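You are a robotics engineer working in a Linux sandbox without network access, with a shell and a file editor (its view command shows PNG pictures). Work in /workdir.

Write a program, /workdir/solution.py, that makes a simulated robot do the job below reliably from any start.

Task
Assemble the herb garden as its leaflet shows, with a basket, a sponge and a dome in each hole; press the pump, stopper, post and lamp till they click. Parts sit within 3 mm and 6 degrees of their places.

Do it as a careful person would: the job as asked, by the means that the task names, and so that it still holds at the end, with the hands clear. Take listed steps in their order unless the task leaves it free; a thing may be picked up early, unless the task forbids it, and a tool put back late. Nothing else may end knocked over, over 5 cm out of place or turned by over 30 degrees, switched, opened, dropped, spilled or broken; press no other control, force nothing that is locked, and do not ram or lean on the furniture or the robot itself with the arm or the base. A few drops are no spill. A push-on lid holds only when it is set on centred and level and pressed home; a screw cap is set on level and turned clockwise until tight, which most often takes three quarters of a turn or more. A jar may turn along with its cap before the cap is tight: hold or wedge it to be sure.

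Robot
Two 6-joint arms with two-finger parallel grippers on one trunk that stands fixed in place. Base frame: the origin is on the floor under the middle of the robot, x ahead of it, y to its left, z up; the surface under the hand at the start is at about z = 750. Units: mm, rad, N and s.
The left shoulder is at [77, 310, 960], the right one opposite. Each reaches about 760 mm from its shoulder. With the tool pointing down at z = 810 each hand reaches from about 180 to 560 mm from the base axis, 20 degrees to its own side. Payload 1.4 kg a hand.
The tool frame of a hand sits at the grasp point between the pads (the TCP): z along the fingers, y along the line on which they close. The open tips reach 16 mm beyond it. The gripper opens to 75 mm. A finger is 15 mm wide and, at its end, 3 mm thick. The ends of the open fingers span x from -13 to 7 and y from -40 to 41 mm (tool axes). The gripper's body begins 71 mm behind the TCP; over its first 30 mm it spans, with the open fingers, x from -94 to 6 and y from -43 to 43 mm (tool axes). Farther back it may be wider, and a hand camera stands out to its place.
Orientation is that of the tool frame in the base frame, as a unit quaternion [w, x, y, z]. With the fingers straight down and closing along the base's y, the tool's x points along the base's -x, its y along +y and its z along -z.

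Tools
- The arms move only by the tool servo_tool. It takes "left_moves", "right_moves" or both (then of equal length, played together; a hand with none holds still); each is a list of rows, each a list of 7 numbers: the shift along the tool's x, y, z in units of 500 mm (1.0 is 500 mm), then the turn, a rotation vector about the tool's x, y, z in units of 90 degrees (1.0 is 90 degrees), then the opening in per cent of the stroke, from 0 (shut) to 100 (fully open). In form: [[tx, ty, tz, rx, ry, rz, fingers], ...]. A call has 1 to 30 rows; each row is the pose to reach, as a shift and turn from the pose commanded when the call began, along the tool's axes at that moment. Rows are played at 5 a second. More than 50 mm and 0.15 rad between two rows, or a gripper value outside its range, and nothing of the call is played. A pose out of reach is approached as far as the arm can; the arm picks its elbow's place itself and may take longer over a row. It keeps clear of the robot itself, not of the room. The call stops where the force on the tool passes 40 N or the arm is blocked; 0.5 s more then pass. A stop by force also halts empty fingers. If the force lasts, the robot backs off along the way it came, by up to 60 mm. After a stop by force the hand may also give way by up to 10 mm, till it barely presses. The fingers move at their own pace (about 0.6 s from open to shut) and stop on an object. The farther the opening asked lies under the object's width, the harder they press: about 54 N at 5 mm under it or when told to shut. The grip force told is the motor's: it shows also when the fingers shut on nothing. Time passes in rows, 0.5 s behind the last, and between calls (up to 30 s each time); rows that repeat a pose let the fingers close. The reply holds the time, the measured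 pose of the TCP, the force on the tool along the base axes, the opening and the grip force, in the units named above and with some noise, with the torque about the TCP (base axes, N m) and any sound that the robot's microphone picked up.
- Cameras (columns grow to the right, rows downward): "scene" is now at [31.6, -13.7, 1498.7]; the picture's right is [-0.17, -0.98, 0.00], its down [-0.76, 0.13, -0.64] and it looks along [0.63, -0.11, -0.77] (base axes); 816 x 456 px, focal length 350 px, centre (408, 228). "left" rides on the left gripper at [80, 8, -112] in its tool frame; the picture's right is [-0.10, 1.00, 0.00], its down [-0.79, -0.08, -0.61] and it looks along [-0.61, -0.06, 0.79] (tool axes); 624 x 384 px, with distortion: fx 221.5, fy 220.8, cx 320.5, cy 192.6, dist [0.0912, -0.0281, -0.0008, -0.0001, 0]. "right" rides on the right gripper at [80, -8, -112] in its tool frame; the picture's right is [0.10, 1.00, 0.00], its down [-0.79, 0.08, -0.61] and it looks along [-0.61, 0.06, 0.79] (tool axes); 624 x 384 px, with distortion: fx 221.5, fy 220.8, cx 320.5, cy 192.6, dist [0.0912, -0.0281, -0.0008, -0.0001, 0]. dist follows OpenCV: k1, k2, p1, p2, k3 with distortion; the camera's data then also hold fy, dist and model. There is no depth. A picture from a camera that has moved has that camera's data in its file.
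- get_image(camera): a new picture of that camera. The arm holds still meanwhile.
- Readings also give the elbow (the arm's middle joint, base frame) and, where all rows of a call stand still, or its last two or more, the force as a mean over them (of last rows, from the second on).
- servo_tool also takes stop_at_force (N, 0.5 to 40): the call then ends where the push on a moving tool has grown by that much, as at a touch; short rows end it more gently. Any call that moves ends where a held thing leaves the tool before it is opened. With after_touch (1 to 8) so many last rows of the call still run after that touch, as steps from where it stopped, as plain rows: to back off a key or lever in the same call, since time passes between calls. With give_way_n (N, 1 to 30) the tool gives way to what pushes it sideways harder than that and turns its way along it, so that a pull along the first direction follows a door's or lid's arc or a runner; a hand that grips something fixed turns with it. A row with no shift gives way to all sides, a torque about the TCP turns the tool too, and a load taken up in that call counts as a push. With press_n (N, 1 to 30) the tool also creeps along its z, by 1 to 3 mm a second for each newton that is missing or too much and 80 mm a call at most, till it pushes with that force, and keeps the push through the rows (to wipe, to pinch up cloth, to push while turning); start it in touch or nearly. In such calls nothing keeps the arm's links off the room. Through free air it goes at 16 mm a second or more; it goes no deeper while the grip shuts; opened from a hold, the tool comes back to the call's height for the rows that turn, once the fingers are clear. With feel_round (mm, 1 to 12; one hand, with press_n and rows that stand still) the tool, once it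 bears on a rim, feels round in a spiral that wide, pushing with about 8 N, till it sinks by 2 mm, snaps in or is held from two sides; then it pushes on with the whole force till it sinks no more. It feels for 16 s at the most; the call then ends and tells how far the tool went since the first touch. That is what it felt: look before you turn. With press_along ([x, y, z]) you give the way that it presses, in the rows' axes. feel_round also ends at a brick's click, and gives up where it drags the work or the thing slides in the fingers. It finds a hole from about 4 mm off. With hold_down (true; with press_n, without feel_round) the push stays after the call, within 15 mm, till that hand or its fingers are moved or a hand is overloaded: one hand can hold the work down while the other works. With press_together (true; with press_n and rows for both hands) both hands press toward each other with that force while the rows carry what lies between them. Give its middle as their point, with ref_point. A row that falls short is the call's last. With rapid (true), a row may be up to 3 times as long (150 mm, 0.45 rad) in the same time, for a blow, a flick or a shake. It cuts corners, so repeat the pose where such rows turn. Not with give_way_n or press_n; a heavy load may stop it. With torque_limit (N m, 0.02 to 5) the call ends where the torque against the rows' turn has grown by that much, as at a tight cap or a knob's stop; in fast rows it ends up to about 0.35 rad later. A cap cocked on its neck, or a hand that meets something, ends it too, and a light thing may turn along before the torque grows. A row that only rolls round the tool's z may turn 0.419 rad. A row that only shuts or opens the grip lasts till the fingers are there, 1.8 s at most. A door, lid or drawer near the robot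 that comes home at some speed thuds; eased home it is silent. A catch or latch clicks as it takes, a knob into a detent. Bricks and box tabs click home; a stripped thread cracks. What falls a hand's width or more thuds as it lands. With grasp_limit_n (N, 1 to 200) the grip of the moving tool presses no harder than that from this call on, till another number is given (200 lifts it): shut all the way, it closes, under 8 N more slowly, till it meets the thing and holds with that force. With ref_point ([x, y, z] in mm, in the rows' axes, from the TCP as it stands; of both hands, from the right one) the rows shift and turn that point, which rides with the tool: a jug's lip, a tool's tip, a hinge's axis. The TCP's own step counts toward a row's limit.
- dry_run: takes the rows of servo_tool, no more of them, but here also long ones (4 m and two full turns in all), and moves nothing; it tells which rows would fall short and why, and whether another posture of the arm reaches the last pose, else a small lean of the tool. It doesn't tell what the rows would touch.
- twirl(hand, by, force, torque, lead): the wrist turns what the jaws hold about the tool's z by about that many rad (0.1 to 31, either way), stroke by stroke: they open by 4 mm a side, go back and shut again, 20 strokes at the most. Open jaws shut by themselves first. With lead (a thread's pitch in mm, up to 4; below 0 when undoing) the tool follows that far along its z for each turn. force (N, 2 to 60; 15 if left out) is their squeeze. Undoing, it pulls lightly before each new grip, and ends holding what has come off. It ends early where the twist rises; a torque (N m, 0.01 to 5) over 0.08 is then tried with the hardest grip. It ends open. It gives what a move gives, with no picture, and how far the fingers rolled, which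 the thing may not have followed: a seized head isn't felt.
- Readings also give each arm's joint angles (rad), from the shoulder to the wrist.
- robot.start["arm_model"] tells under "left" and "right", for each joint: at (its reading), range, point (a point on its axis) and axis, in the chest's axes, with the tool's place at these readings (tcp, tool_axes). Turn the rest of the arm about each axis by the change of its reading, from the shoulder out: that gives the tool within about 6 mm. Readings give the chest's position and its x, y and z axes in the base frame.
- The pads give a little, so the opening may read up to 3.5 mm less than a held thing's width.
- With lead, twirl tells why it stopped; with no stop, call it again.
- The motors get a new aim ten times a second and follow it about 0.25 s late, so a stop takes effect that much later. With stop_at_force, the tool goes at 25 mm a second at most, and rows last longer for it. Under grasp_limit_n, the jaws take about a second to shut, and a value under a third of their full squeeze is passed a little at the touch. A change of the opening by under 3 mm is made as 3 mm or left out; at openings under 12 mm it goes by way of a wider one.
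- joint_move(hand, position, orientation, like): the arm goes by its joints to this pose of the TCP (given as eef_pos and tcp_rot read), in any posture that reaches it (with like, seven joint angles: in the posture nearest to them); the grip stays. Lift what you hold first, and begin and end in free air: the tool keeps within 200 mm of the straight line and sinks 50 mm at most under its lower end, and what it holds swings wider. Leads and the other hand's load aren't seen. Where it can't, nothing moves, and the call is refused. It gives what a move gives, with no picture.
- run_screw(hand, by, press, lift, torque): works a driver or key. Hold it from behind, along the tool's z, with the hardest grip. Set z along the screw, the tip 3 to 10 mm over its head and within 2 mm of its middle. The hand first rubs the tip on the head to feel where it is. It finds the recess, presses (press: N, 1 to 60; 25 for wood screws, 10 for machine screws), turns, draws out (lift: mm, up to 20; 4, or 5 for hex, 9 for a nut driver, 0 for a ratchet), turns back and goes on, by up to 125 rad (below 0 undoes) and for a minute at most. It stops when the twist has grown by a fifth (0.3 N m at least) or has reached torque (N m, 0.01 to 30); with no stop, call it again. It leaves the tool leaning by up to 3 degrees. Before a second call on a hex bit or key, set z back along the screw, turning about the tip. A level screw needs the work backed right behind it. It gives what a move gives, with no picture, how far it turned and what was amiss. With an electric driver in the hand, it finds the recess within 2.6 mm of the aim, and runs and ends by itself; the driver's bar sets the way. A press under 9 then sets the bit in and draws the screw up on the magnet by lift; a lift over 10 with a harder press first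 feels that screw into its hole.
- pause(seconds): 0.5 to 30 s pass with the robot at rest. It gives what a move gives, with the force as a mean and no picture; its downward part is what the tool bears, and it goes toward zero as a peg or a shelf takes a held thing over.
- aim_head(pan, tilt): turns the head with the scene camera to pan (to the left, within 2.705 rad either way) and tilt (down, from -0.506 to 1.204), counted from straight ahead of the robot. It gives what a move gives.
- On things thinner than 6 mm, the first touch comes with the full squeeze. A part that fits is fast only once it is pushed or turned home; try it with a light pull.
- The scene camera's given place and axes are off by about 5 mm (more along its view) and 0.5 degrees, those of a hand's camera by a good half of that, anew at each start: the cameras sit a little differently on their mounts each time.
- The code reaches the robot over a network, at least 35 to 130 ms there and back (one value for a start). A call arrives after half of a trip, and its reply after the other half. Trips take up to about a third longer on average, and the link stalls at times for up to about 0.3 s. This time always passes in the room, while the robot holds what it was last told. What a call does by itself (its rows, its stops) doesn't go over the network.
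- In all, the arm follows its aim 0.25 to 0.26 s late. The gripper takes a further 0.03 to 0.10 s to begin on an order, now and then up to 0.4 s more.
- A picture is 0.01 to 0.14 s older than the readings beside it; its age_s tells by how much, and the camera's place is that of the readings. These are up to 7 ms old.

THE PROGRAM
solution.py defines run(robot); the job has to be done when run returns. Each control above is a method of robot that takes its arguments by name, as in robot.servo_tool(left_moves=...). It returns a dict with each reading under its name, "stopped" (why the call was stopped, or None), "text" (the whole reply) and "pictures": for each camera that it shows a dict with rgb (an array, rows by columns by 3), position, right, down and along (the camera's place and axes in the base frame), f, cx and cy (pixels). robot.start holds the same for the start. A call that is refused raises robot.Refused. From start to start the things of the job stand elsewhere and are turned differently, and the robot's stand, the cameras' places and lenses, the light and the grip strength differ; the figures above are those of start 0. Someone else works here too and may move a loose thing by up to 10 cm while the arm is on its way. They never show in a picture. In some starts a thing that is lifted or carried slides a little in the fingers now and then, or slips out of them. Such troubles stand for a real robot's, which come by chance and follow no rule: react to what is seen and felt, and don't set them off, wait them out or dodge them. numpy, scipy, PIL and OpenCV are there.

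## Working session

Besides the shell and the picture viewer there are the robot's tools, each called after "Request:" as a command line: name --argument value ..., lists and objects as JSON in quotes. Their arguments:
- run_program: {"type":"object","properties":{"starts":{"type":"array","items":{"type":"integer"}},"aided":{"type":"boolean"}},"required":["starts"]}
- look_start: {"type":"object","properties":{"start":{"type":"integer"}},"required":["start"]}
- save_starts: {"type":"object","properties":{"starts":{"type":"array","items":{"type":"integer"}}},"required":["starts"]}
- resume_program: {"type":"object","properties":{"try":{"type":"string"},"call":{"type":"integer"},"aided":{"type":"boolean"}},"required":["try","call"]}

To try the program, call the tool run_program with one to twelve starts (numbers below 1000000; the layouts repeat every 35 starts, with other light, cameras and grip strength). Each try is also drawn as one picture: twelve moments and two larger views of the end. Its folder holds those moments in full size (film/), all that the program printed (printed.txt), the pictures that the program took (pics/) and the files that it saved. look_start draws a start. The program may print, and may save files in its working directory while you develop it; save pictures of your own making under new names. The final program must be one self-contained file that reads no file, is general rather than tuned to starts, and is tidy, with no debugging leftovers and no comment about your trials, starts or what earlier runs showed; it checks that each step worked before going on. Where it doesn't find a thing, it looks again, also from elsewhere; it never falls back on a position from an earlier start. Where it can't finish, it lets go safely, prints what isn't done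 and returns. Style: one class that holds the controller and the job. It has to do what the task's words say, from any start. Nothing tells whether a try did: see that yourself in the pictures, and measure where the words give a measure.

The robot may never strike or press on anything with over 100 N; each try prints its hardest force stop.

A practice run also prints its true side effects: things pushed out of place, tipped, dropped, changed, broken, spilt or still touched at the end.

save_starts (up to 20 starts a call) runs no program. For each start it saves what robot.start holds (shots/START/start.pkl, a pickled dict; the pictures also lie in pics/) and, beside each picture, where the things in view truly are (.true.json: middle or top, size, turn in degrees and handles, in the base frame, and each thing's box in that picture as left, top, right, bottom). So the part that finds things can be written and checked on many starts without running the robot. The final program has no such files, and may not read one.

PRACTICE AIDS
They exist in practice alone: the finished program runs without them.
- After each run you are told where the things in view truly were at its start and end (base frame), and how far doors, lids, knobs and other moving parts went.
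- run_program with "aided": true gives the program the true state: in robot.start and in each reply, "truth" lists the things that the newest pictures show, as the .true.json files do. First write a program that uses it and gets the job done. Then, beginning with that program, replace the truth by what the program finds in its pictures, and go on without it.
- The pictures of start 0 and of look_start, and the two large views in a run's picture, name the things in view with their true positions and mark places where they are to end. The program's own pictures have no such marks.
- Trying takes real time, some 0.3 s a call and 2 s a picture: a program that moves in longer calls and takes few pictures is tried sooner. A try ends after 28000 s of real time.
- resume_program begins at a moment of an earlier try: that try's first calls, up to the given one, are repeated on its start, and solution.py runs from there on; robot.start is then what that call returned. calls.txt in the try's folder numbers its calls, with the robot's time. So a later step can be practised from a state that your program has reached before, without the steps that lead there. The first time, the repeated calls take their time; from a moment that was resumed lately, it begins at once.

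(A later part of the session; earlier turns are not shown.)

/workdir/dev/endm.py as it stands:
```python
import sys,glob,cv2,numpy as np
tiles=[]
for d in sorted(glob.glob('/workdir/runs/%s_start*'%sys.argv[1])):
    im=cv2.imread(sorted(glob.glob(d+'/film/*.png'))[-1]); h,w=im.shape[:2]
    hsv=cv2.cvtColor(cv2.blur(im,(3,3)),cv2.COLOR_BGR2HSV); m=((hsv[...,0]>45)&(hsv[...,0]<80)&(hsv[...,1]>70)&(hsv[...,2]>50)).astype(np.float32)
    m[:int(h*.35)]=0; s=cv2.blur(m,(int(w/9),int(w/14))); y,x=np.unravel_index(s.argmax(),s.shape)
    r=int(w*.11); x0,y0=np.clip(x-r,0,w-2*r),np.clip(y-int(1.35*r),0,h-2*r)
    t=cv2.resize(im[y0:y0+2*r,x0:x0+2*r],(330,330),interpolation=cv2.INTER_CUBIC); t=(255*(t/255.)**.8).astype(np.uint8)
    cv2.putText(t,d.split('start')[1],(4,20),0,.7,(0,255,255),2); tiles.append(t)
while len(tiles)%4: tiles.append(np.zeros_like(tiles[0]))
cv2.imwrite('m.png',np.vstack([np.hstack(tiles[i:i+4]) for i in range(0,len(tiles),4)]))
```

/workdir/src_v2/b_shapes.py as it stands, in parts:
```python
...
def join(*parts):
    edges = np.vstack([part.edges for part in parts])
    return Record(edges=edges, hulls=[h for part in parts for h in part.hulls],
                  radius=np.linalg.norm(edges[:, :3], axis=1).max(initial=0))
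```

Request:
run_program --starts '[224,225,226,227,228,229,230,231,232,233,234,235]' --aided false

```text
start 224: the program ran to its end; ended at 910 s after 440 calls; force stops 0; side effects: none; picture: runs/031_start224/film.png
truly, at the start (base frame, mm): garden tank middle [459.0, -81.0, 798.0], turned -93.0 degrees; planting deck middle [348.0, -395.0, 787.0], turned -90.0 degrees; net basket middle [550.0, 321.0, 798.0], turned -90.0 degrees; seed sponge middle [478.0, 321.0, 802.0], turned -90.0 degrees; sprouting dome middle [402.0, 323.0, 792.0], turned -90.0 degrees; net basket middle [550.0, 250.0, 798.0], turned -90.0 degrees; seed sponge middle [478.0, 250.0, 802.0], turned -90.0 degrees; sprouting dome middle [402.0, 251.0, 792.0], turned -90.0 degrees; net basket middle [550.0, 179.0, 798.0], turned -90.0 degrees; seed sponge middle [478.0, 179.0, 802.0], turned -90.0 degrees; sprouting dome middle [402.0, 179.0, 792.0], turned -90.0 degrees; net basket middle [550.0, 108.0, 798.0], turned -90.0 degrees; seed sponge middle [478.0, 108.0, 802.0], turned -90.0 degrees; sprouting dome middle [402.0, 106.0, 792.0], turned -90.0 degrees; water pump middle [320.0, 145.0, 795.0], turned -90.0 degrees; filler stopper middle [320.0, 255.0, 784.0], turned -90.0 degrees
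truly, at the end (base frame, mm): garden tank middle [351.0, -72.0, 798.0], turned -91.0 degrees; planting deck middle [335.0, -72.0, 831.0], turned -90.0 degrees; net basket middle [366.0, -6.0, 811.0], turned -138.0 degrees; seed sponge middle [366.0, -6.0, 818.0], turned -123.0 degrees; sprouting dome middle [366.0, -6.0, 841.0], turned -138.0 degrees; net basket middle [307.0, -5.0, 811.0], turned -124.0 degrees; seed sponge middle [308.0, -5.0, 818.0], turned -118.0 degrees; sprouting dome middle [307.0, -5.0, 841.0], turned -76.0 degrees; net basket middle [306.0, -138.0, 811.0], turned -146.0 degrees; seed sponge middle [365.0, -138.0, 818.0], turned -128.0 degrees; sprouting dome middle [364.0, -136.0, 841.0], turned -136.0 degrees; net basket middle [364.0, -137.0, 811.0], turned -125.0 degrees; seed sponge middle [307.0, -138.0, 818.0], turned -123.0 degrees; sprouting dome middle [306.0, -136.0, 841.0], turned -58.0 degrees; filler stopper middle [293.0, -72.0, 825.0], turned 134.0 degrees; lamp post middle [418.0, -73.0, 916.0], turned -91.0 degrees

start 225: the program ran to its end; ended at 844 s after 411 calls; force stops 0; side effects: none; picture: runs/031_start225/film.png
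truly, at the start (base frame, mm): garden tank middle [473.0, -196.0, 798.0], turned -92.0 degrees; planting deck middle [348.0, -495.0, 787.0], turned -90.0 degrees; net basket middle [550.0, 221.0, 798.0], turned -90.0 degrees; seed sponge middle [478.0, 221.0, 802.0], turned -90.0 degrees; sprouting dome middle [402.0, 223.0, 792.0], turned -90.0 degrees; net basket middle [550.0, 150.0, 798.0], turned -90.0 degrees; seed sponge middle [478.0, 150.0, 802.0], turned -90.0 degrees; sprouting dome middle [402.0, 151.0, 792.0], turned -90.0 degrees; net basket middle [550.0, 79.0, 798.0], turned -90.0 degrees; seed sponge middle [478.0, 79.0, 802.0], turned -90.0 degrees; sprouting dome middle [402.0, 79.0, 792.0], turned -90.0 degrees; net basket middle [550.0, 8.0, 798.0], turned -90.0 degrees; seed sponge middle [478.0, 8.0, 802.0], turned -90.0 degrees; sprouting dome middle [402.0, 6.0, 792.0], turned -90.0 degrees; water pump middle [320.0, 45.0, 795.0], turned -90.0 degrees; filler stopper middle [320.0, 155.0, 784.0], turned -90.0 degrees
truly, at the end (base frame, mm): garden tank middle [344.0, -170.0, 798.0], turned -91.0 degrees; planting deck middle [330.0, -170.0, 831.0], turned -91.0 degrees; net basket middle [360.0, -105.0, 811.0], turned -136.0 degrees; seed sponge middle [359.0, -104.0, 818.0], turned -121.0 degrees; sprouting dome middle [359.0, -105.0, 841.0], turned -75.0 degrees; net basket middle [302.0, -103.0, 811.0], turned -138.0 degrees; seed sponge middle [303.0, -103.0, 818.0], turned -137.0 degrees; sprouting dome middle [303.0, -103.0, 841.0], turned -93.0 degrees; net basket middle [298.0, -235.0, 811.0], turned -122.0 degrees; seed sponge middle [356.0, -238.0, 818.0], turned -122.0 degrees; sprouting dome middle [357.0, -238.0, 841.0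], turned -121.0 degrees; net basket middle [357.0, -237.0, 811.0], turned -106.0 degrees; seed sponge middle [298.0, -236.0, 818.0], turned -108.0 degrees; sprouting dome middle [299.0, -236.0, 841.0], turned -139.0 degrees; filler stopper middle [288.0, -169.0, 825.0], turned -106.0 degrees; lamp post middle [411.0, -171.0, 916.0], turned -91.0 degrees

start 226: the program ran to its end; ended at 826 s after 402 calls; force stops 0; side effects: none; picture: runs/031_start226/film.png
truly, at the start (base frame, mm): garden tank middle [417.0, -159.0, 798.0], turned -170.0 degrees; planting deck middle [290.0, -446.0, 787.0], turned -91.0 degrees; net basket middle [500.0, 271.0, 798.0], turned -90.0 degrees; seed sponge middle [428.0, 271.0, 802.0], turned -90.0 degrees; sprouting dome middle [352.0, 273.0, 792.0], turned -90.0 degrees; net basket middle [500.0, 200.0, 798.0], turned -90.0 degrees; seed sponge middle [428.0, 200.0, 802.0], turned -90.0 degrees; sprouting dome middle [352.0, 201.0, 792.0], turned -90.0 degrees; net basket middle [500.0, 129.0, 798.0], turned -90.0 degrees; seed sponge middle [428.0, 129.0, 802.0], turned -90.0 degrees; sprouting dome middle [352.0, 129.0, 792.0], turned -90.0 degrees; net basket middle [500.0, 58.0, 798.0], turned -90.0 degrees; seed sponge middle [428.0, 58.0, 802.0], turned -90.0 degrees; sprouting dome middle [352.0, 56.0, 792.0], turned -90.0 degrees; water pump middle [270.0, 95.0, 795.0], turned -90.0 degrees; filler stopper middle [270.0, 205.0, 784.0], turned -90.0 degrees
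truly, at the end (base frame, mm): garden tank middle [291.0, -115.0, 798.0], turned -92.0 degrees; planting deck middle [275.0, -114.0, 831.0], turned -92.0 degrees; net basket middle [307.0, -49.0, 811.0], turned -153.0 degrees; seed sponge middle [307.0, -49.0, 818.0], turned -152.0 degrees; sprouting dome middle [306.0, -49.0, 841.0], turned -92.0 degrees; net basket middle [249.0, -47.0, 811.0], turned -138.0 degrees; seed sponge middle [249.0, -48.0, 818.0], turned -136.0 degrees; sprouting dome middle [249.0, -48.0, 841.0], turned -93.0 degrees; net basket middle [244.0, -179.0, 811.0], turned -151.0 degrees; seed sponge middle [302.0, -181.0, 818.0], turned -121.0 degrees; sprouting dome middle [303.0, -181.0, 841.0], turned -123.0 degrees; net basket middle [302.0, -181.0, 811.0], turned -123.0 degrees; seed sponge middle [244.0, -178.0, 818.0], turned -136.0 degrees; sprouting dome middle [244.0, -180.0, 841.0], turned -134.0 degrees; filler stopper middle [234.0, -113.0, 825.0], turned -47.0 degrees; lamp post middle [358.0, -117.0, 916.0], turned -92.0 degrees

start 227: the program ran to its end; ended at 843 s after 414 calls; force stops 0; side effects: none; picture: runs/031_start227/film.png
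truly, at the start (base frame, mm): garden tank middle [396.0, -92.0, 798.0], turned -97.0 degrees; planting deck middle [248.0, -395.0, 787.0], turned -90.0 degrees; net basket middle [450.0, 321.0, 798.0], turned -90.0 degrees; seed sponge middle [378.0, 321.0, 802.0], turned -90.0 degrees; sprouting dome middle [302.0, 324.0, 792.0], turned -90.0 degrees; net basket middle [450.0, 250.0, 798.0], turned -90.0 degrees; seed sponge middle [378.0, 250.0, 802.0], turned -90.0 degrees; sprouting dome middle [302.0, 251.0, 792.0], turned -90.0 degrees; net basket middle [450.0, 179.0, 798.0], turned -90.0 degrees; seed sponge middle [378.0, 179.0, 802.0], turned -90.0 degrees; sprouting dome middle [302.0, 179.0, 792.0], turned -90.0 degrees; net basket middle [450.0, 108.0, 798.0], turned -90.0 degrees; seed sponge middle [378.0, 108.0, 802.0], turned -90.0 degrees; sprouting dome middle [302.0, 106.0, 792.0], turned -90.0 degrees; water pump middle [220.0, 145.0, 795.0], turned -90.0 degrees; filler stopper middle [220.0, 255.0, 784.0], turned -90.0 degrees
truly, at the end (base frame, mm): garden tank middle [283.0, -66.0, 798.0], turned -90.0 degrees; planting deck middle [267.0, -65.0, 831.0], turned -90.0 degrees; net basket middle [296.0, 1.0, 811.0], turned -75.0 degrees; seed sponge middle [296.0, 2.0, 818.0], turned -135.0 degrees; sprouting dome middle [296.0, 0.0, 841.0], turned 166.0 degrees; net basket middle [239.0, 1.0, 811.0], turned -148.0 degrees; seed sponge middle [238.0, 2.0, 818.0], turned -141.0 degrees; sprouting dome middle [239.0, 1.0, 841.0], turned -92.0 degrees; net basket middle [295.0, -131.0, 811.0], turned -134.0 degrees; seed sponge middle [294.0, -131.0, 818.0], turned -136.0 degrees; sprouting dome middle [295.0, -131.0, 841.0], turned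 -121.0 degrees; net basket middle [237.0, -131.0, 811.0], turned -120.0 degrees; seed sponge middle [238.0, -131.0, 818.0], turned -120.0 degrees; sprouting dome middle [238.0, -132.0, 841.0], turned -122.0 degrees; filler stopper middle [225.0, -65.0, 825.0], turned -44.0 degrees; lamp post middle [350.0, -67.0, 916.0], turned -90.0 degrees

start 228: the program ran to its end; ended at 851 s after 404 calls; force stops 0; side effects: none; picture: runs/031_start228/film.png
truly, at the start (base frame, mm): garden tank middle [461.0, -117.0, 798.0], turned -170.0 degrees; planting deck middle [348.0, -445.0, 787.0], turned -90.0 degrees; net basket middle [550.0, 271.0, 798.0], turned -90.0 degrees; seed sponge middle [478.0, 271.0, 802.0], turned -90.0 degrees; sprouting dome middle [402.0, 273.0, 792.0], turned -90.0 degrees; net basket middle [550.0, 200.0, 798.0], turned -90.0 degrees; seed sponge middle [478.0, 200.0, 802.0], turned -90.0 degrees; sprouting dome middle [402.0, 201.0, 792.0], turned -90.0 degrees; net basket middle [550.0, 129.0, 798.0], turned -90.0 degrees; seed sponge middle [478.0, 129.0, 802.0], turned -90.0 degrees; sprouting dome middle [402.0, 129.0, 792.0], turned -90.0 degrees; net basket middle [550.0, 58.0, 798.0], turned -90.0 degrees; seed sponge middle [478.0, 58.0, 802.0], turned -90.0 degrees; sprouting dome middle [402.0, 56.0, 792.0], turned -90.0 degrees; water pump middle [320.0, 95.0, 795.0], turned -90.0 degrees; filler stopper middle [320.0, 205.0, 784.0], turned -90.0 degrees
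truly, at the end (base frame, mm): garden tank middle [352.0, -122.0, 798.0], turned -90.0 degrees; planting deck middle [336.0, -122.0, 831.0], turned -90.0 degrees; net basket middle [365.0, -56.0, 811.0], turned -136.0 degrees; seed sponge middle [365.0, -55.0, 818.0], turned -135.0 degrees; sprouting dome middle [366.0, -56.0, 841.0], turned -74.0 degrees; net basket middle [307.0, -55.0, 811.0], turned -135.0 degrees; seed sponge middle [308.0, -56.0, 818.0], turned -135.0 degrees; sprouting dome middle [307.0, -55.0, 841.0], turned 138.0 degrees; net basket middle [308.0, -188.0, 811.0], turned -135.0 degrees; seed sponge middle [307.0, -187.0, 818.0], turned -119.0 degrees; sprouting dome middle [366.0, -187.0, 841.0], turned -135.0 degrees; net basket middle [365.0, -187.0, 811.0], turned -118.0 degrees; seed sponge middle [364.0, -188.0, 818.0], turned -119.0 degrees; sprouting dome middle [307.0, -187.0, 841.0], turned -139.0 degrees; filler stopper middle [294.0, -122.0, 825.0], turned -119.0 degrees; lamp post middle [419.0, -122.0, 916.0], turned -90.0 degrees

start 229: the program ran to its end; ended at 1147 s after 493 calls; force stops 0; side effects: none; picture: runs/031_start229/film.png
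truly, at the start (base frame, mm): garden tank middle [430.0, -166.0, 798.0], turned -175.0 degrees; planting deck middle [298.0, -445.0, 787.0], turned -90.0 degrees; net basket middle [500.0, 271.0, 798.0], turned -90.0 degrees; seed sponge middle [428.0, 271.0, 802.0], turned -90.0 degrees; sprouting dome middle [352.0, 273.0, 792.0], turned -90.0 degrees; net basket middle [500.0, 200.0, 798.0], turned -90.0 degrees; seed sponge middle [428.0, 200.0, 802.0], turned -90.0 degrees; sprouting dome middle [352.0, 201.0, 792.0], turned -90.0 degrees; net basket middle [500.0, 129.0, 798.0], turned -90.0 degrees; seed sponge middle [428.0, 129.0, 802.0], turned -90.0 degrees; sprouting dome middle [352.0, 129.0, 792.0], turned -90.0 degrees; net basket middle [500.0, 58.0, 798.0], turned -90.0 degrees; seed sponge middle [428.0, 58.0, 802.0], turned -90.0 degrees; sprouting dome middle [352.0, 56.0, 792.0], turned -90.0 degrees; water pump middle [270.0, 95.0, 795.0], turned -90.0 degrees; filler stopper middle [270.0, 205.0, 784.0], turned -90.0 degrees
truly, at the end (base frame, mm): garden tank middle [293.0, -114.0, 798.0], turned -90.0 degrees; planting deck middle [278.0, -114.0, 831.0], turned -90.0 degrees; net basket middle [327.0, -108.0, 839.0], turned -140.0 degrees; seed sponge middle [330.0, -115.0, 840.0], turned -29.0 degrees; sprouting dome middle [307.0, -48.0, 840.0], turned -69.0 degrees; net basket middle [249.0, -47.0, 811.0], turned -143.0 degrees; seed sponge middle [249.0, -46.0, 817.0], turned -134.0 degrees; sprouting dome middle [248.0, -46.0, 841.0], turned -90.0 degrees; net basket middle [250.0, -180.0, 811.0], turned -142.0 degrees; seed sponge middle [250.0, -181.0, 818.0], turned -139.0 degrees; sprouting dome middle [308.0, -180.0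, 841.0], turned -120.0 degrees; net basket middle [308.0, -181.0, 811.0], turned -124.0 degrees; seed sponge middle [309.0, -180.0, 817.0], turned -103.0 degrees; sprouting dome middle [249.0, -180.0, 841.0], turned -121.0 degrees; filler stopper middle [236.0, -113.0, 825.0], turned -60.0 degrees; lamp post middle [498.0, -365.0, 865.0], turned -91.0 degrees
Not done: 1 x post, 1 x lamp (the post is not where it was).

start 230: the program ran to its end; ended at 835 s after 409 calls; force stops 0; side effects: none; picture: runs/031_start230/film.png
truly, at the start (base frame, mm): garden tank middle [446.0, -103.0, 798.0], turned -93.0 degrees; planting deck middle [298.0, -395.0, 787.0], turned -90.0 degrees; net basket middle [500.0, 321.0, 798.0], turned -90.0 degrees; seed sponge middle [428.0, 321.0, 802.0], turned -90.0 degrees; sprouting dome middle [352.0, 323.0, 792.0], turned -90.0 degrees; net basket middle [500.0, 250.0, 798.0], turned -90.0 degrees; seed sponge middle [428.0, 250.0, 802.0], turned -90.0 degrees; sprouting dome middle [352.0, 251.0, 792.0], turned -90.0 degrees; net basket middle [500.0, 179.0, 798.0], turned -90.0 degrees; seed sponge middle [428.0, 179.0, 802.0], turned -90.0 degrees; sprouting dome middle [352.0, 179.0, 792.0], turned -90.0 degrees; net basket middle [500.0, 108.0, 798.0], turned -90.0 degrees; seed sponge middle [428.0, 108.0, 802.0], turned -90.0 degrees; sprouting dome middle [352.0, 106.0, 792.0], turned -90.0 degrees; water pump middle [270.0, 145.0, 795.0], turned -90.0 degrees; filler stopper middle [270.0, 255.0, 784.0], turned -90.0 degrees
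truly, at the end (base frame, mm): garden tank middle [297.0, -70.0, 798.0], turned -92.0 degrees; planting deck middle [283.0, -69.0, 831.0], turned -92.0 degrees; net basket middle [314.0, -3.0, 811.0], turned -135.0 degrees; seed sponge middle [313.0, -4.0, 818.0], turned -136.0 degrees; sprouting dome middle [314.0, -3.0, 841.0], turned 161.0 degrees; net basket middle [255.0, -2.0, 811.0], turned 134.0 degrees; seed sponge middle [255.0, -2.0, 818.0], turned -150.0 degrees; sprouting dome middle [255.0, -2.0, 841.0], turned -90.0 degrees; net basket middle [310.0, -136.0, 811.0], turned -135.0 degrees; seed sponge middle [309.0, -136.0, 818.0], turned -139.0 degrees; sprouting dome middle [309.0, -136.0, 841.0], turned -137.0 degrees; net basket middle [251.0, -133.0, 811.0], turned -139.0 degrees; seed sponge middle [251.0, -132.0, 818.0], turned -120.0 degrees; sprouting dome middle [251.0, -134.0, 841.0], turned -62.0 degrees; filler stopper middle [241.0, -68.0, 825.0], turned -92.0 degrees; lamp post middle [365.0, -72.0, 916.0], turned -92.0 degrees

start 231: the program ran to its end; ended at 739 s after 364 calls; force stops 0; side effects: none; picture: runs/031_start231/film.png
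truly, at the start (base frame, mm): garden tank middle [507.0, -191.0, 798.0], turned 103.0 degrees; planting deck middle [348.0, -495.0, 787.0], turned -90.0 degrees; net basket middle [550.0, 221.0, 798.0], turned -90.0 degrees; seed sponge middle [478.0, 221.0, 802.0], turned -90.0 degrees; sprouting dome middle [402.0, 223.0, 792.0], turned -90.0 degrees; net basket middle [550.0, 150.0, 798.0], turned -90.0 degrees; seed sponge middle [478.0, 150.0, 802.0], turned -90.0 degrees; sprouting dome middle [402.0, 151.0, 792.0], turned -90.0 degrees; net basket middle [550.0, 79.0, 798.0], turned -90.0 degrees; seed sponge middle [478.0, 79.0, 802.0], turned -90.0 degrees; sprouting dome middle [402.0, 79.0, 792.0], turned -90.0 degrees; net basket middle [550.0, 8.0, 798.0], turned -90.0 degrees; seed sponge middle [478.0, 8.0, 802.0], turned -90.0 degrees; sprouting dome middle [402.0, 6.0, 792.0], turned -90.0 degrees; water pump middle [320.0, 45.0, 795.0], turned -90.0 degrees; filler stopper middle [320.0, 155.0, 784.0], turned -90.0 degrees
truly, at the end (base frame, mm): garden tank middle [346.0, -168.0, 798.0], turned -89.0 degrees; planting deck middle [331.0, -168.0, 831.0], turned -89.0 degrees; net basket middle [358.0, -101.0, 811.0], turned -134.0 degrees; seed sponge middle [358.0, -102.0, 818.0], turned -134.0 degrees; sprouting dome middle [300.0, -103.0, 841.0], turned 169.0 degrees; net basket middle [300.0, -103.0, 811.0], turned -137.0 degrees; seed sponge middle [299.0, -102.0, 818.0], turned -136.0 degrees; sprouting dome middle [357.0, -101.0, 841.0], turned -121.0 degrees; net basket middle [302.0, -234.0, 811.0], turned -120.0 degrees; seed sponge middle [360.0, -234.0, 818.0], turned -118.0 degrees; sprouting dome middle [304.0, -233.0,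 841.0], turned -117.0 degrees; net basket middle [360.0, -233.0, 811.0], turned -104.0 degrees; seed sponge middle [302.0, -234.0, 818.0], turned -103.0 degrees; sprouting dome middle [360.0, -232.0, 841.0], turned -147.0 degrees; filler stopper middle [289.0, -169.0, 825.0], turned -118.0 degrees; lamp post middle [414.0, -167.0, 916.0], turned -89.0 degrees

start 232: the program ran to its end; ended at 808 s after 393 calls; force stops 0; side effects: none; picture: runs/031_start232/film.png
truly, at the start (base frame, mm): garden tank middle [422.0, -87.0, 798.0], turned -84.0 degrees; planting deck middle [298.0, -395.0, 787.0], turned -90.0 degrees; net basket middle [500.0, 321.0, 798.0], turned -90.0 degrees; seed sponge middle [428.0, 321.0, 802.0], turned -90.0 degrees; sprouting dome middle [352.0, 323.0, 792.0], turned -90.0 degrees; net basket middle [500.0, 250.0, 798.0], turned -90.0 degrees; seed sponge middle [428.0, 250.0, 802.0], turned -90.0 degrees; sprouting dome middle [352.0, 251.0, 792.0], turned -90.0 degrees; net basket middle [500.0, 179.0, 798.0], turned -90.0 degrees; seed sponge middle [428.0, 179.0, 802.0], turned -90.0 degrees; sprouting dome middle [352.0, 179.0, 792.0], turned -90.0 degrees; net basket middle [500.0, 108.0, 798.0], turned -90.0 degrees; seed sponge middle [428.0, 108.0, 802.0], turned -90.0 degrees; sprouting dome middle [352.0, 106.0, 792.0], turned -90.0 degrees; water pump middle [270.0, 145.0, 795.0], turned -90.0 degrees; filler stopper middle [270.0, 255.0, 784.0], turned -90.0 degrees
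truly, at the end (base frame, mm): garden tank middle [298.0, -70.0, 798.0], turned -91.0 degrees; planting deck middle [282.0, -69.0, 831.0], turned -91.0 degrees; net basket middle [313.0, -4.0, 811.0], turned -135.0 degrees; seed sponge middle [312.0, -3.0, 818.0], turned -134.0 degrees; sprouting dome middle [312.0, -4.0, 841.0], turned -153.0 degrees; net basket middle [254.0, -3.0, 811.0], turned 133.0 degrees; seed sponge middle [253.0, -3.0, 818.0], turned -131.0 degrees; sprouting dome middle [254.0, -3.0, 841.0], turned -104.0 degrees; net basket middle [309.0, -136.0, 811.0], turned -135.0 degrees; seed sponge middle [250.0, -134.0, 818.0], turned -136.0 degrees; sprouting dome middle [309.0, -135.0, 841.0], turned -135.0 degrees; net basket middle [252.0, -134.0, 811.0], turned -137.0 degrees; seed sponge middle [309.0, -134.0, 818.0], turned -113.0 degrees; sprouting dome middle [252.0, -135.0, 841.0], turned -59.0 degrees; filler stopper middle [240.0, -68.0, 825.0], turned -91.0 degrees; lamp post middle [365.0, -71.0, 916.0], turned -92.0 degrees

start 233: the program ran to its end; ended at 898 s after 427 calls; force stops 0; side effects: none; picture: runs/031_start233/film.png
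truly, at the start (base frame, mm): garden tank middle [410.0, -127.0, 798.0], turned -12.0 degrees; planting deck middle [284.0, -399.0, 787.0], turned -90.0 degrees; net basket middle [500.0, 321.0, 798.0], turned -90.0 degrees; seed sponge middle [428.0, 321.0, 802.0], turned -90.0 degrees; sprouting dome middle [352.0, 323.0, 792.0], turned -90.0 degrees; net basket middle [500.0, 250.0, 798.0], turned -90.0 degrees; seed sponge middle [428.0, 250.0, 802.0], turned -90.0 degrees; sprouting dome middle [352.0, 251.0, 792.0], turned -90.0 degrees; net basket middle [500.0, 179.0, 798.0], turned -90.0 degrees; seed sponge middle [428.0, 179.0, 802.0], turned -90.0 degrees; sprouting dome middle [352.0, 179.0, 792.0], turned -90.0 degrees; net basket middle [500.0, 108.0, 798.0], turned -90.0 degrees; seed sponge middle [428.0, 108.0, 802.0], turned -90.0 degrees; sprouting dome middle [352.0, 106.0, 792.0], turned -90.0 degrees; water pump middle [270.0, 145.0, 795.0], turned -90.0 degrees; filler stopper middle [270.0, 255.0, 784.0], turned -90.0 degrees
truly, at the end (base frame, mm): garden tank middle [292.0, -75.0, 798.0], turned -90.0 degrees; planting deck middle [278.0, -75.0, 831.0], turned -89.0 degrees; net basket middle [306.0, -9.0, 811.0], turned -150.0 degrees; seed sponge middle [306.0, -8.0, 818.0], turned -137.0 degrees; sprouting dome middle [307.0, -9.0, 841.0], turned -167.0 degrees; net basket middle [248.0, -9.0, 811.0], turned -60.0 degrees; seed sponge middle [248.0, -8.0, 818.0], turned -134.0 degrees; sprouting dome middle [249.0, -8.0, 841.0], turned -89.0 degrees; net basket middle [308.0, -140.0, 811.0], turned -135.0 degrees; seed sponge middle [249.0, -141.0, 818.0], turned -151.0 degrees; sprouting dome middle [309.0, -139.0, 841.0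], turned -119.0 degrees; net basket middle [250.0, -141.0, 811.0], turned -121.0 degrees; seed sponge middle [308.0, -140.0, 818.0], turned -105.0 degrees; sprouting dome middle [251.0, -140.0, 841.0], turned -120.0 degrees; filler stopper middle [236.0, -76.0, 825.0], turned -90.0 degrees; lamp post middle [360.0, -75.0, 916.0], turned -90.0 degrees

start 234: the program ran to its end; ended at 903 s after 428 calls; force stops 0; side effects: none; picture: runs/031_start234/film.png
truly, at the start (base frame, mm): garden tank middle [423.0, -153.0, 798.0], turned -91.0 degrees; planting deck middle [298.0, -445.0, 787.0], turned -90.0 degrees; net basket middle [500.0, 271.0, 798.0], turned -90.0 degrees; seed sponge middle [428.0, 271.0, 802.0], turned -90.0 degrees; sprouting dome middle [352.0, 273.0, 792.0], turned -90.0 degrees; net basket middle [500.0, 200.0, 798.0], turned -90.0 degrees; seed sponge middle [428.0, 200.0, 802.0], turned -90.0 degrees; sprouting dome middle [352.0, 201.0, 792.0], turned -90.0 degrees; net basket middle [500.0, 129.0, 798.0], turned -90.0 degrees; seed sponge middle [428.0, 129.0, 802.0], turned -90.0 degrees; sprouting dome middle [352.0, 129.0, 792.0], turned -90.0 degrees; net basket middle [500.0, 58.0, 798.0], turned -90.0 degrees; seed sponge middle [428.0, 58.0, 802.0], turned -90.0 degrees; sprouting dome middle [352.0, 56.0, 792.0], turned -90.0 degrees; water pump middle [270.0, 95.0, 795.0], turned -90.0 degrees; filler stopper middle [270.0, 205.0, 784.0], turned -90.0 degrees
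truly, at the end (base frame, mm): garden tank middle [294.0, -121.0, 798.0], turned -90.0 degrees; planting deck middle [279.0, -122.0, 831.0], turned -90.0 degrees; net basket middle [309.0, -56.0, 811.0], turned -157.0 degrees; seed sponge middle [308.0, -57.0, 818.0], turned -136.0 degrees; sprouting dome middle [251.0, -55.0, 841.0], turned -46.0 degrees; net basket middle [251.0, -56.0, 811.0], turned -143.0 degrees; seed sponge middle [251.0, -56.0, 818.0], turned -135.0 degrees; sprouting dome middle [308.0, -56.0, 841.0], turned 163.0 degrees; net basket middle [250.0, -188.0, 811.0], turned -121.0 degrees; seed sponge middle [250.0, -189.0, 818.0], turned -137.0 degrees; sprouting dome middle [250.0, -187.0, 841.0], turned 120.0 degrees; net basket middle [309.0, -188.0, 811.0], turned -125.0 degrees; seed sponge middle [308.0, -188.0, 818.0], turned -101.0 degrees; sprouting dome middle [309.0, -187.0, 841.0], turned -123.0 degrees; filler stopper middle [237.0, -122.0, 825.0], turned -31.0 degrees; lamp post middle [361.0, -121.0, 916.0], turned -90.0 degrees

start 235: the program ran to its end; ended at 801 s after 386 calls; force stops 0; side effects: none; picture: runs/031_start235/film.png
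truly, at the start (base frame, mm): garden tank middle [492.0, -196.0, 798.0], turned -74.0 degrees; planting deck middle [348.0, -495.0, 787.0], turned -90.0 degrees; net basket middle [550.0, 221.0, 798.0], turned -90.0 degrees; seed sponge middle [478.0, 221.0, 802.0], turned -90.0 degrees; sprouting dome middle [402.0, 223.0, 792.0], turned -90.0 degrees; net basket middle [550.0, 150.0, 798.0], turned -90.0 degrees; seed sponge middle [478.0, 150.0, 802.0], turned -90.0 degrees; sprouting dome middle [402.0, 151.0, 792.0], turned -90.0 degrees; net basket middle [550.0, 79.0, 798.0], turned -90.0 degrees; seed sponge middle [478.0, 79.0, 802.0], turned -90.0 degrees; sprouting dome middle [402.0, 79.0, 792.0], turned -90.0 degrees; net basket middle [550.0, 8.0, 798.0], turned -90.0 degrees; seed sponge middle [478.0, 8.0, 802.0], turned -90.0 degrees; sprouting dome middle [402.0, 6.0, 792.0], turned -90.0 degrees; water pump middle [320.0, 45.0, 795.0], turned -90.0 degrees; filler stopper middle [320.0, 155.0, 784.0], turned -90.0 degrees
truly, at the end (base frame, mm): garden tank middle [344.0, -168.0, 798.0], turned -91.0 degrees; planting deck middle [329.0, -167.0, 831.0], turned -91.0 degrees; net basket middle [359.0, -102.0, 811.0], turned -136.0 degrees; seed sponge middle [359.0, -102.0, 818.0], turned -121.0 degrees; sprouting dome middle [358.0, -101.0, 841.0], turned -77.0 degrees; net basket middle [302.0, -100.0, 811.0], turned -138.0 degrees; seed sponge middle [302.0, -101.0, 818.0], turned -138.0 degrees; sprouting dome middle [301.0, -100.0, 841.0], turned -104.0 degrees; net basket middle [299.0, -232.0, 811.0], turned -136.0 degrees; seed sponge middle [298.0, -232.0, 818.0], turned -74.0 degrees; sprouting dome middle [300.0, -232.0, 841.0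], turned -121.0 degrees; net basket middle [357.0, -234.0, 811.0], turned -107.0 degrees; seed sponge middle [356.0, -235.0, 818.0], turned -122.0 degrees; sprouting dome middle [358.0, -234.0, 841.0], turned -136.0 degrees; filler stopper middle [287.0, -166.0, 825.0], turned -120.0 degrees; lamp post middle [411.0, -169.0, 916.0], turned -91.0 degrees
```

```bash
cd /workdir/dev; cmp ../solution.py final_v2.py && echo "solution = final_v2"; python3 endm.py 031; python3 - <<'EOF'
import cv2
im=cv2.imread('/workdir/dev/m.png'); cv2.imwrite('/workdir/dev/m.png',cv2.resize(im,None,fx=.8,fy=.8,interpolation=cv2.INTER_AREA))
EOF
cat ../runs/031_start*/printed.txt
```

```text
solution = final_v2
Not done: 1 x post, 1 x lamp (the post is not where it was).
```

View /workdir/dev/m.png

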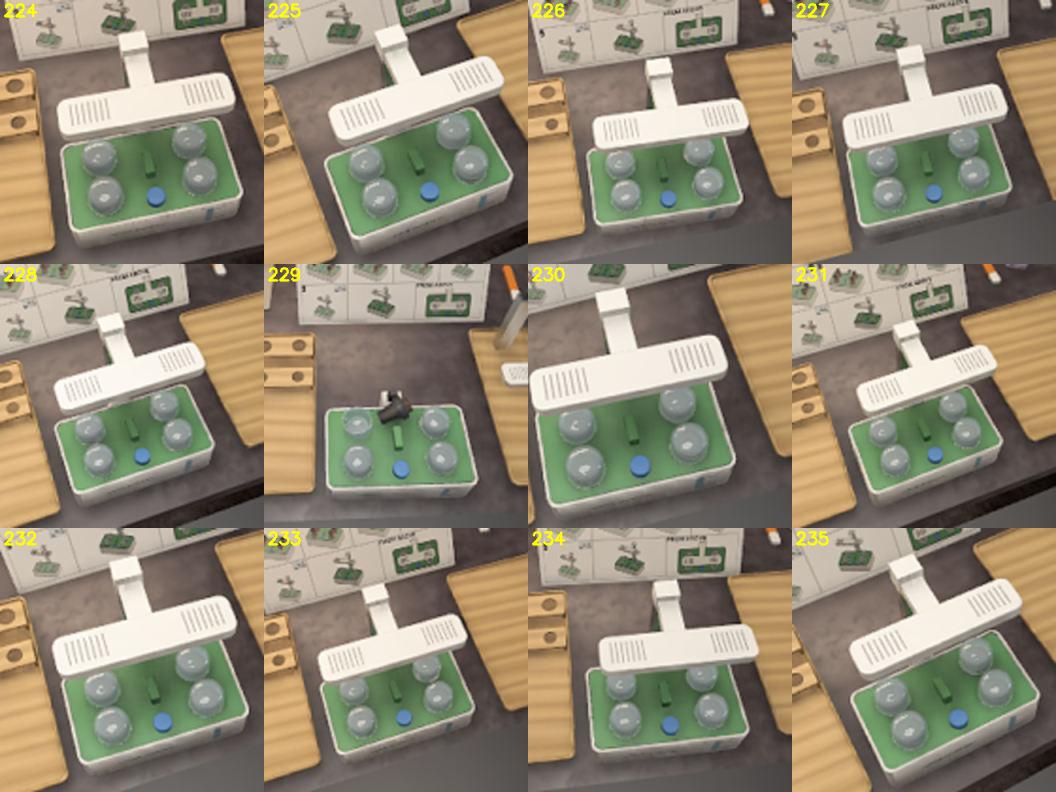

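View /workdir/runs/031_start229/film.png

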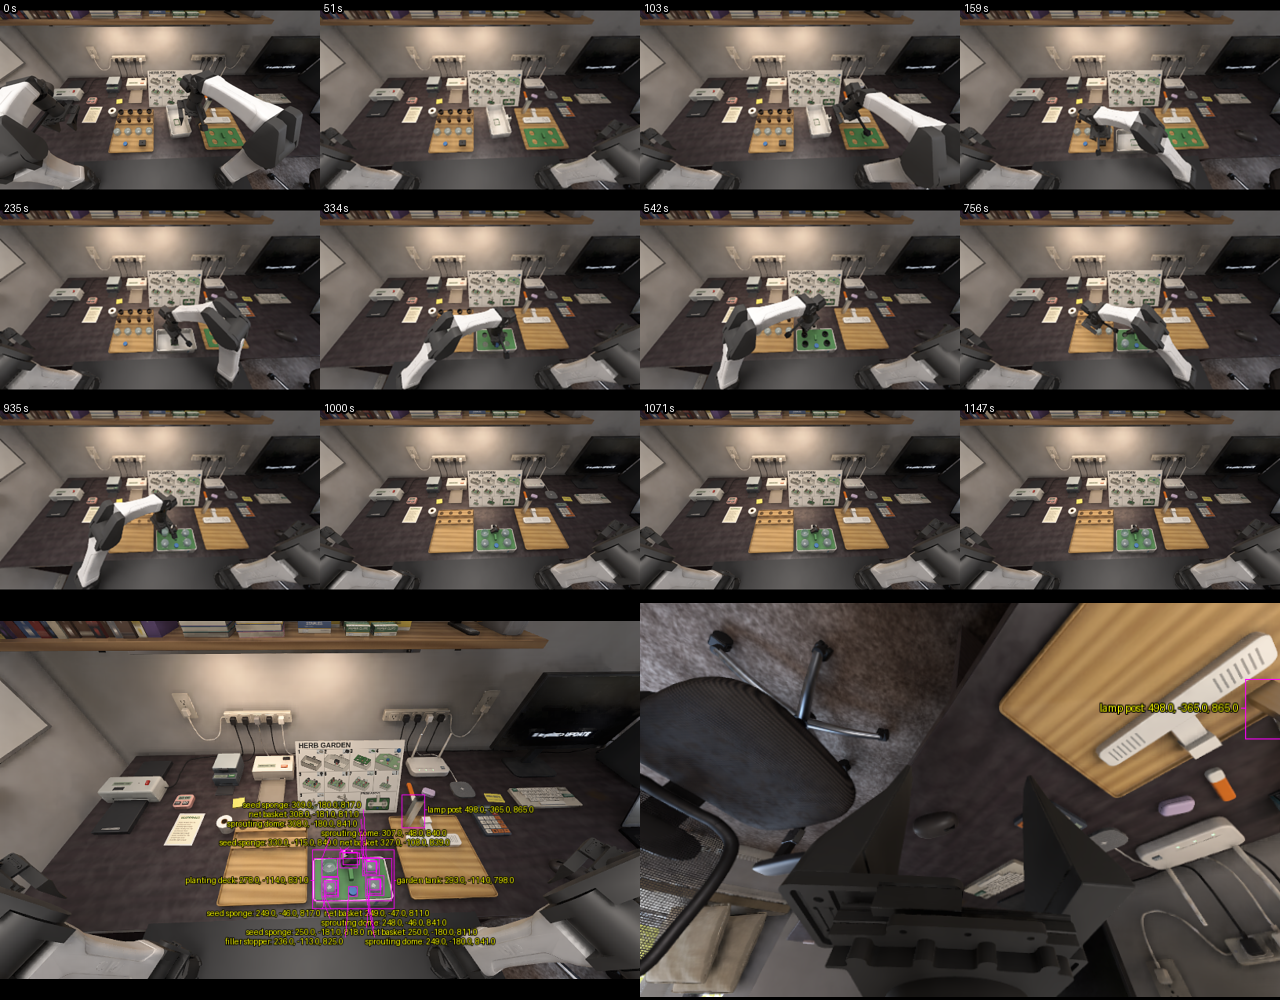

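```bash
cd /workdir/runs; python3 - <<'EOF'
import glob,os
g=[l.split()[:2] for l in open('031_start229/calls.txt') if 'get_image' in l]
p=[os.path.basename(f)[:-4] for f in sorted(glob.glob('031_start229/pics/*.png')) if not os.path.basename(f).startswith('000')]
print(' '.join(f'{a}:{t[:-2]}s:{b[:5]}' for (a,t),b in zip(g,p) if float(t)>660 or b[4]=='s'))
EOF
```

```text
3:6s:004_s 4:23s:005_s 294:662s:333_l 300:670s:339_l 302:677s:341_l 304:680s:344_l 308:687s:348_l 311:695s:351_l 313:699s:353_l 318:705s:358_l 320:710s:360_l 325:718s:366_l 327:724s:368_l 330:731s:371_l 332:734s:373_l 337:741s:378_l 341:756s:383_r 346:763s:388_r 348:769s:390_r 350:773s:392_r 358:788s:400_r 360:793s:402_r 364:799s:407_r 366:805s:409_r 368:809s:411_r 373:815s:416_r 375:819s:418_s 377:824s:420_l 379:829s:422_l 383:834s:426_l 385:839s:428_s 387:846s:430_r 391:853s:434_r 393:860s:436_r 397:870s:440_r 399:874s:442_r 404:886s:448_r 414:907s:458_r 417:917s:461_l 419:922s:463_l 424:930s:468_l 426:935s:471_l 430:944s:475_l 440:965s:485_l 442:970s:487_l 444:975s:489_s 445:976s:490_s 448:989s:493_r 452:999s:497_s 455:1012s:500_r 459:1021s:504_s 462:1035s:507_r 466:1046s:511_s 469:1061s:514_r 473:1071s:518_s 476:1086s:521_r 480:1095s:525_s 483:1110s:528_r 487:1120s:532_s 490:1136s:535_r
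```

```bash
cd /workdir/dev; cat > pf.py <<'EOF'
import sys,glob,cv2,numpy as np
d='/workdir/runs/'+sys.argv[1]+'/pics/'; tiles=[]
for n in sys.argv[2].split(','):
    f=glob.glob(d+'%03d_*.png'%int(n))[0]; im=cv2.imread(f)
    im=cv2.resize(im[230:390,330:590] if 'scene' in f else im[0:300,70:560],(416,255),interpolation=cv2.INTER_CUBIC); im=(255*(im/255.)**.8).astype(np.uint8)
    cv2.putText(im,n,(4,20),0,.7,(0,255,255),2); tiles.append(im)
while len(tiles)%3: tiles.append(np.zeros_like(tiles[0]))
cv2.imwrite('m.png',np.vstack([np.hstack(tiles[i:i+3]) for i in range(0,len(tiles),3)]))
EOF
python3 pf.py 031_start229 411,416,418,420,422,426,430,442,448,458,487,493
```

```text
(no output)
```

View /workdir/dev/m.png

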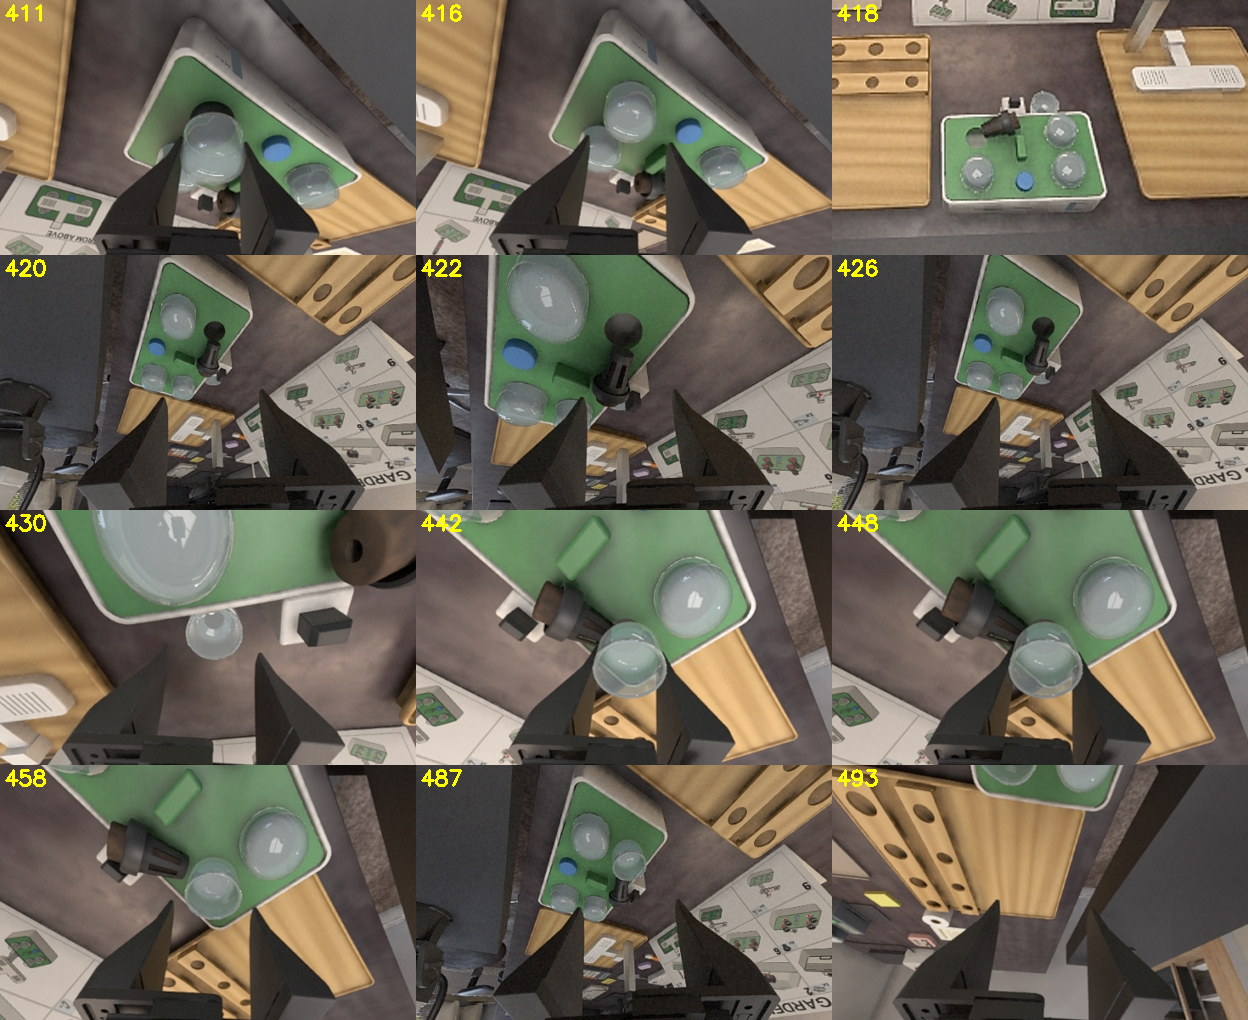

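```bash
cd /workdir/dev; python3 pf.py 031_start229 353,358,366,373,378,383,388,390,392,400,402,409; awk '$1>=326&&$1<=368{printf "%s:%s%.1f ",$1,substr($4,1,1),$2-p} {p=$2} END{print ""}' ../runs/031_start229/calls.txt
```

```text
326:s6.4 327:g0.0 328:s3.8 329:s2.9 330:g0.1 331:s3.5 332:g0.1 333:s2.0 334:s1.2 335:s1.2 336:s1.7 337:g0.1 338:s6.2 339:s6.7 340:s2.0 341:g0.1 342:s2.0 343:s1.0 344:s2.6 345:s1.8 346:g0.1 347:s5.9 348:g0.1 349:s3.6 350:g0.0 351:s1.8 352:s2.9 353:s3.0 354:s3.0 355:s1.2 356:s1.2 357:s1.7 358:g0.1 359:s5.1 360:g0.1 361:s2.1 362:s2.6 363:s1.5 364:g0.1 365:s6.0 366:g0.0 367:s3.8 368:g0.1 
```

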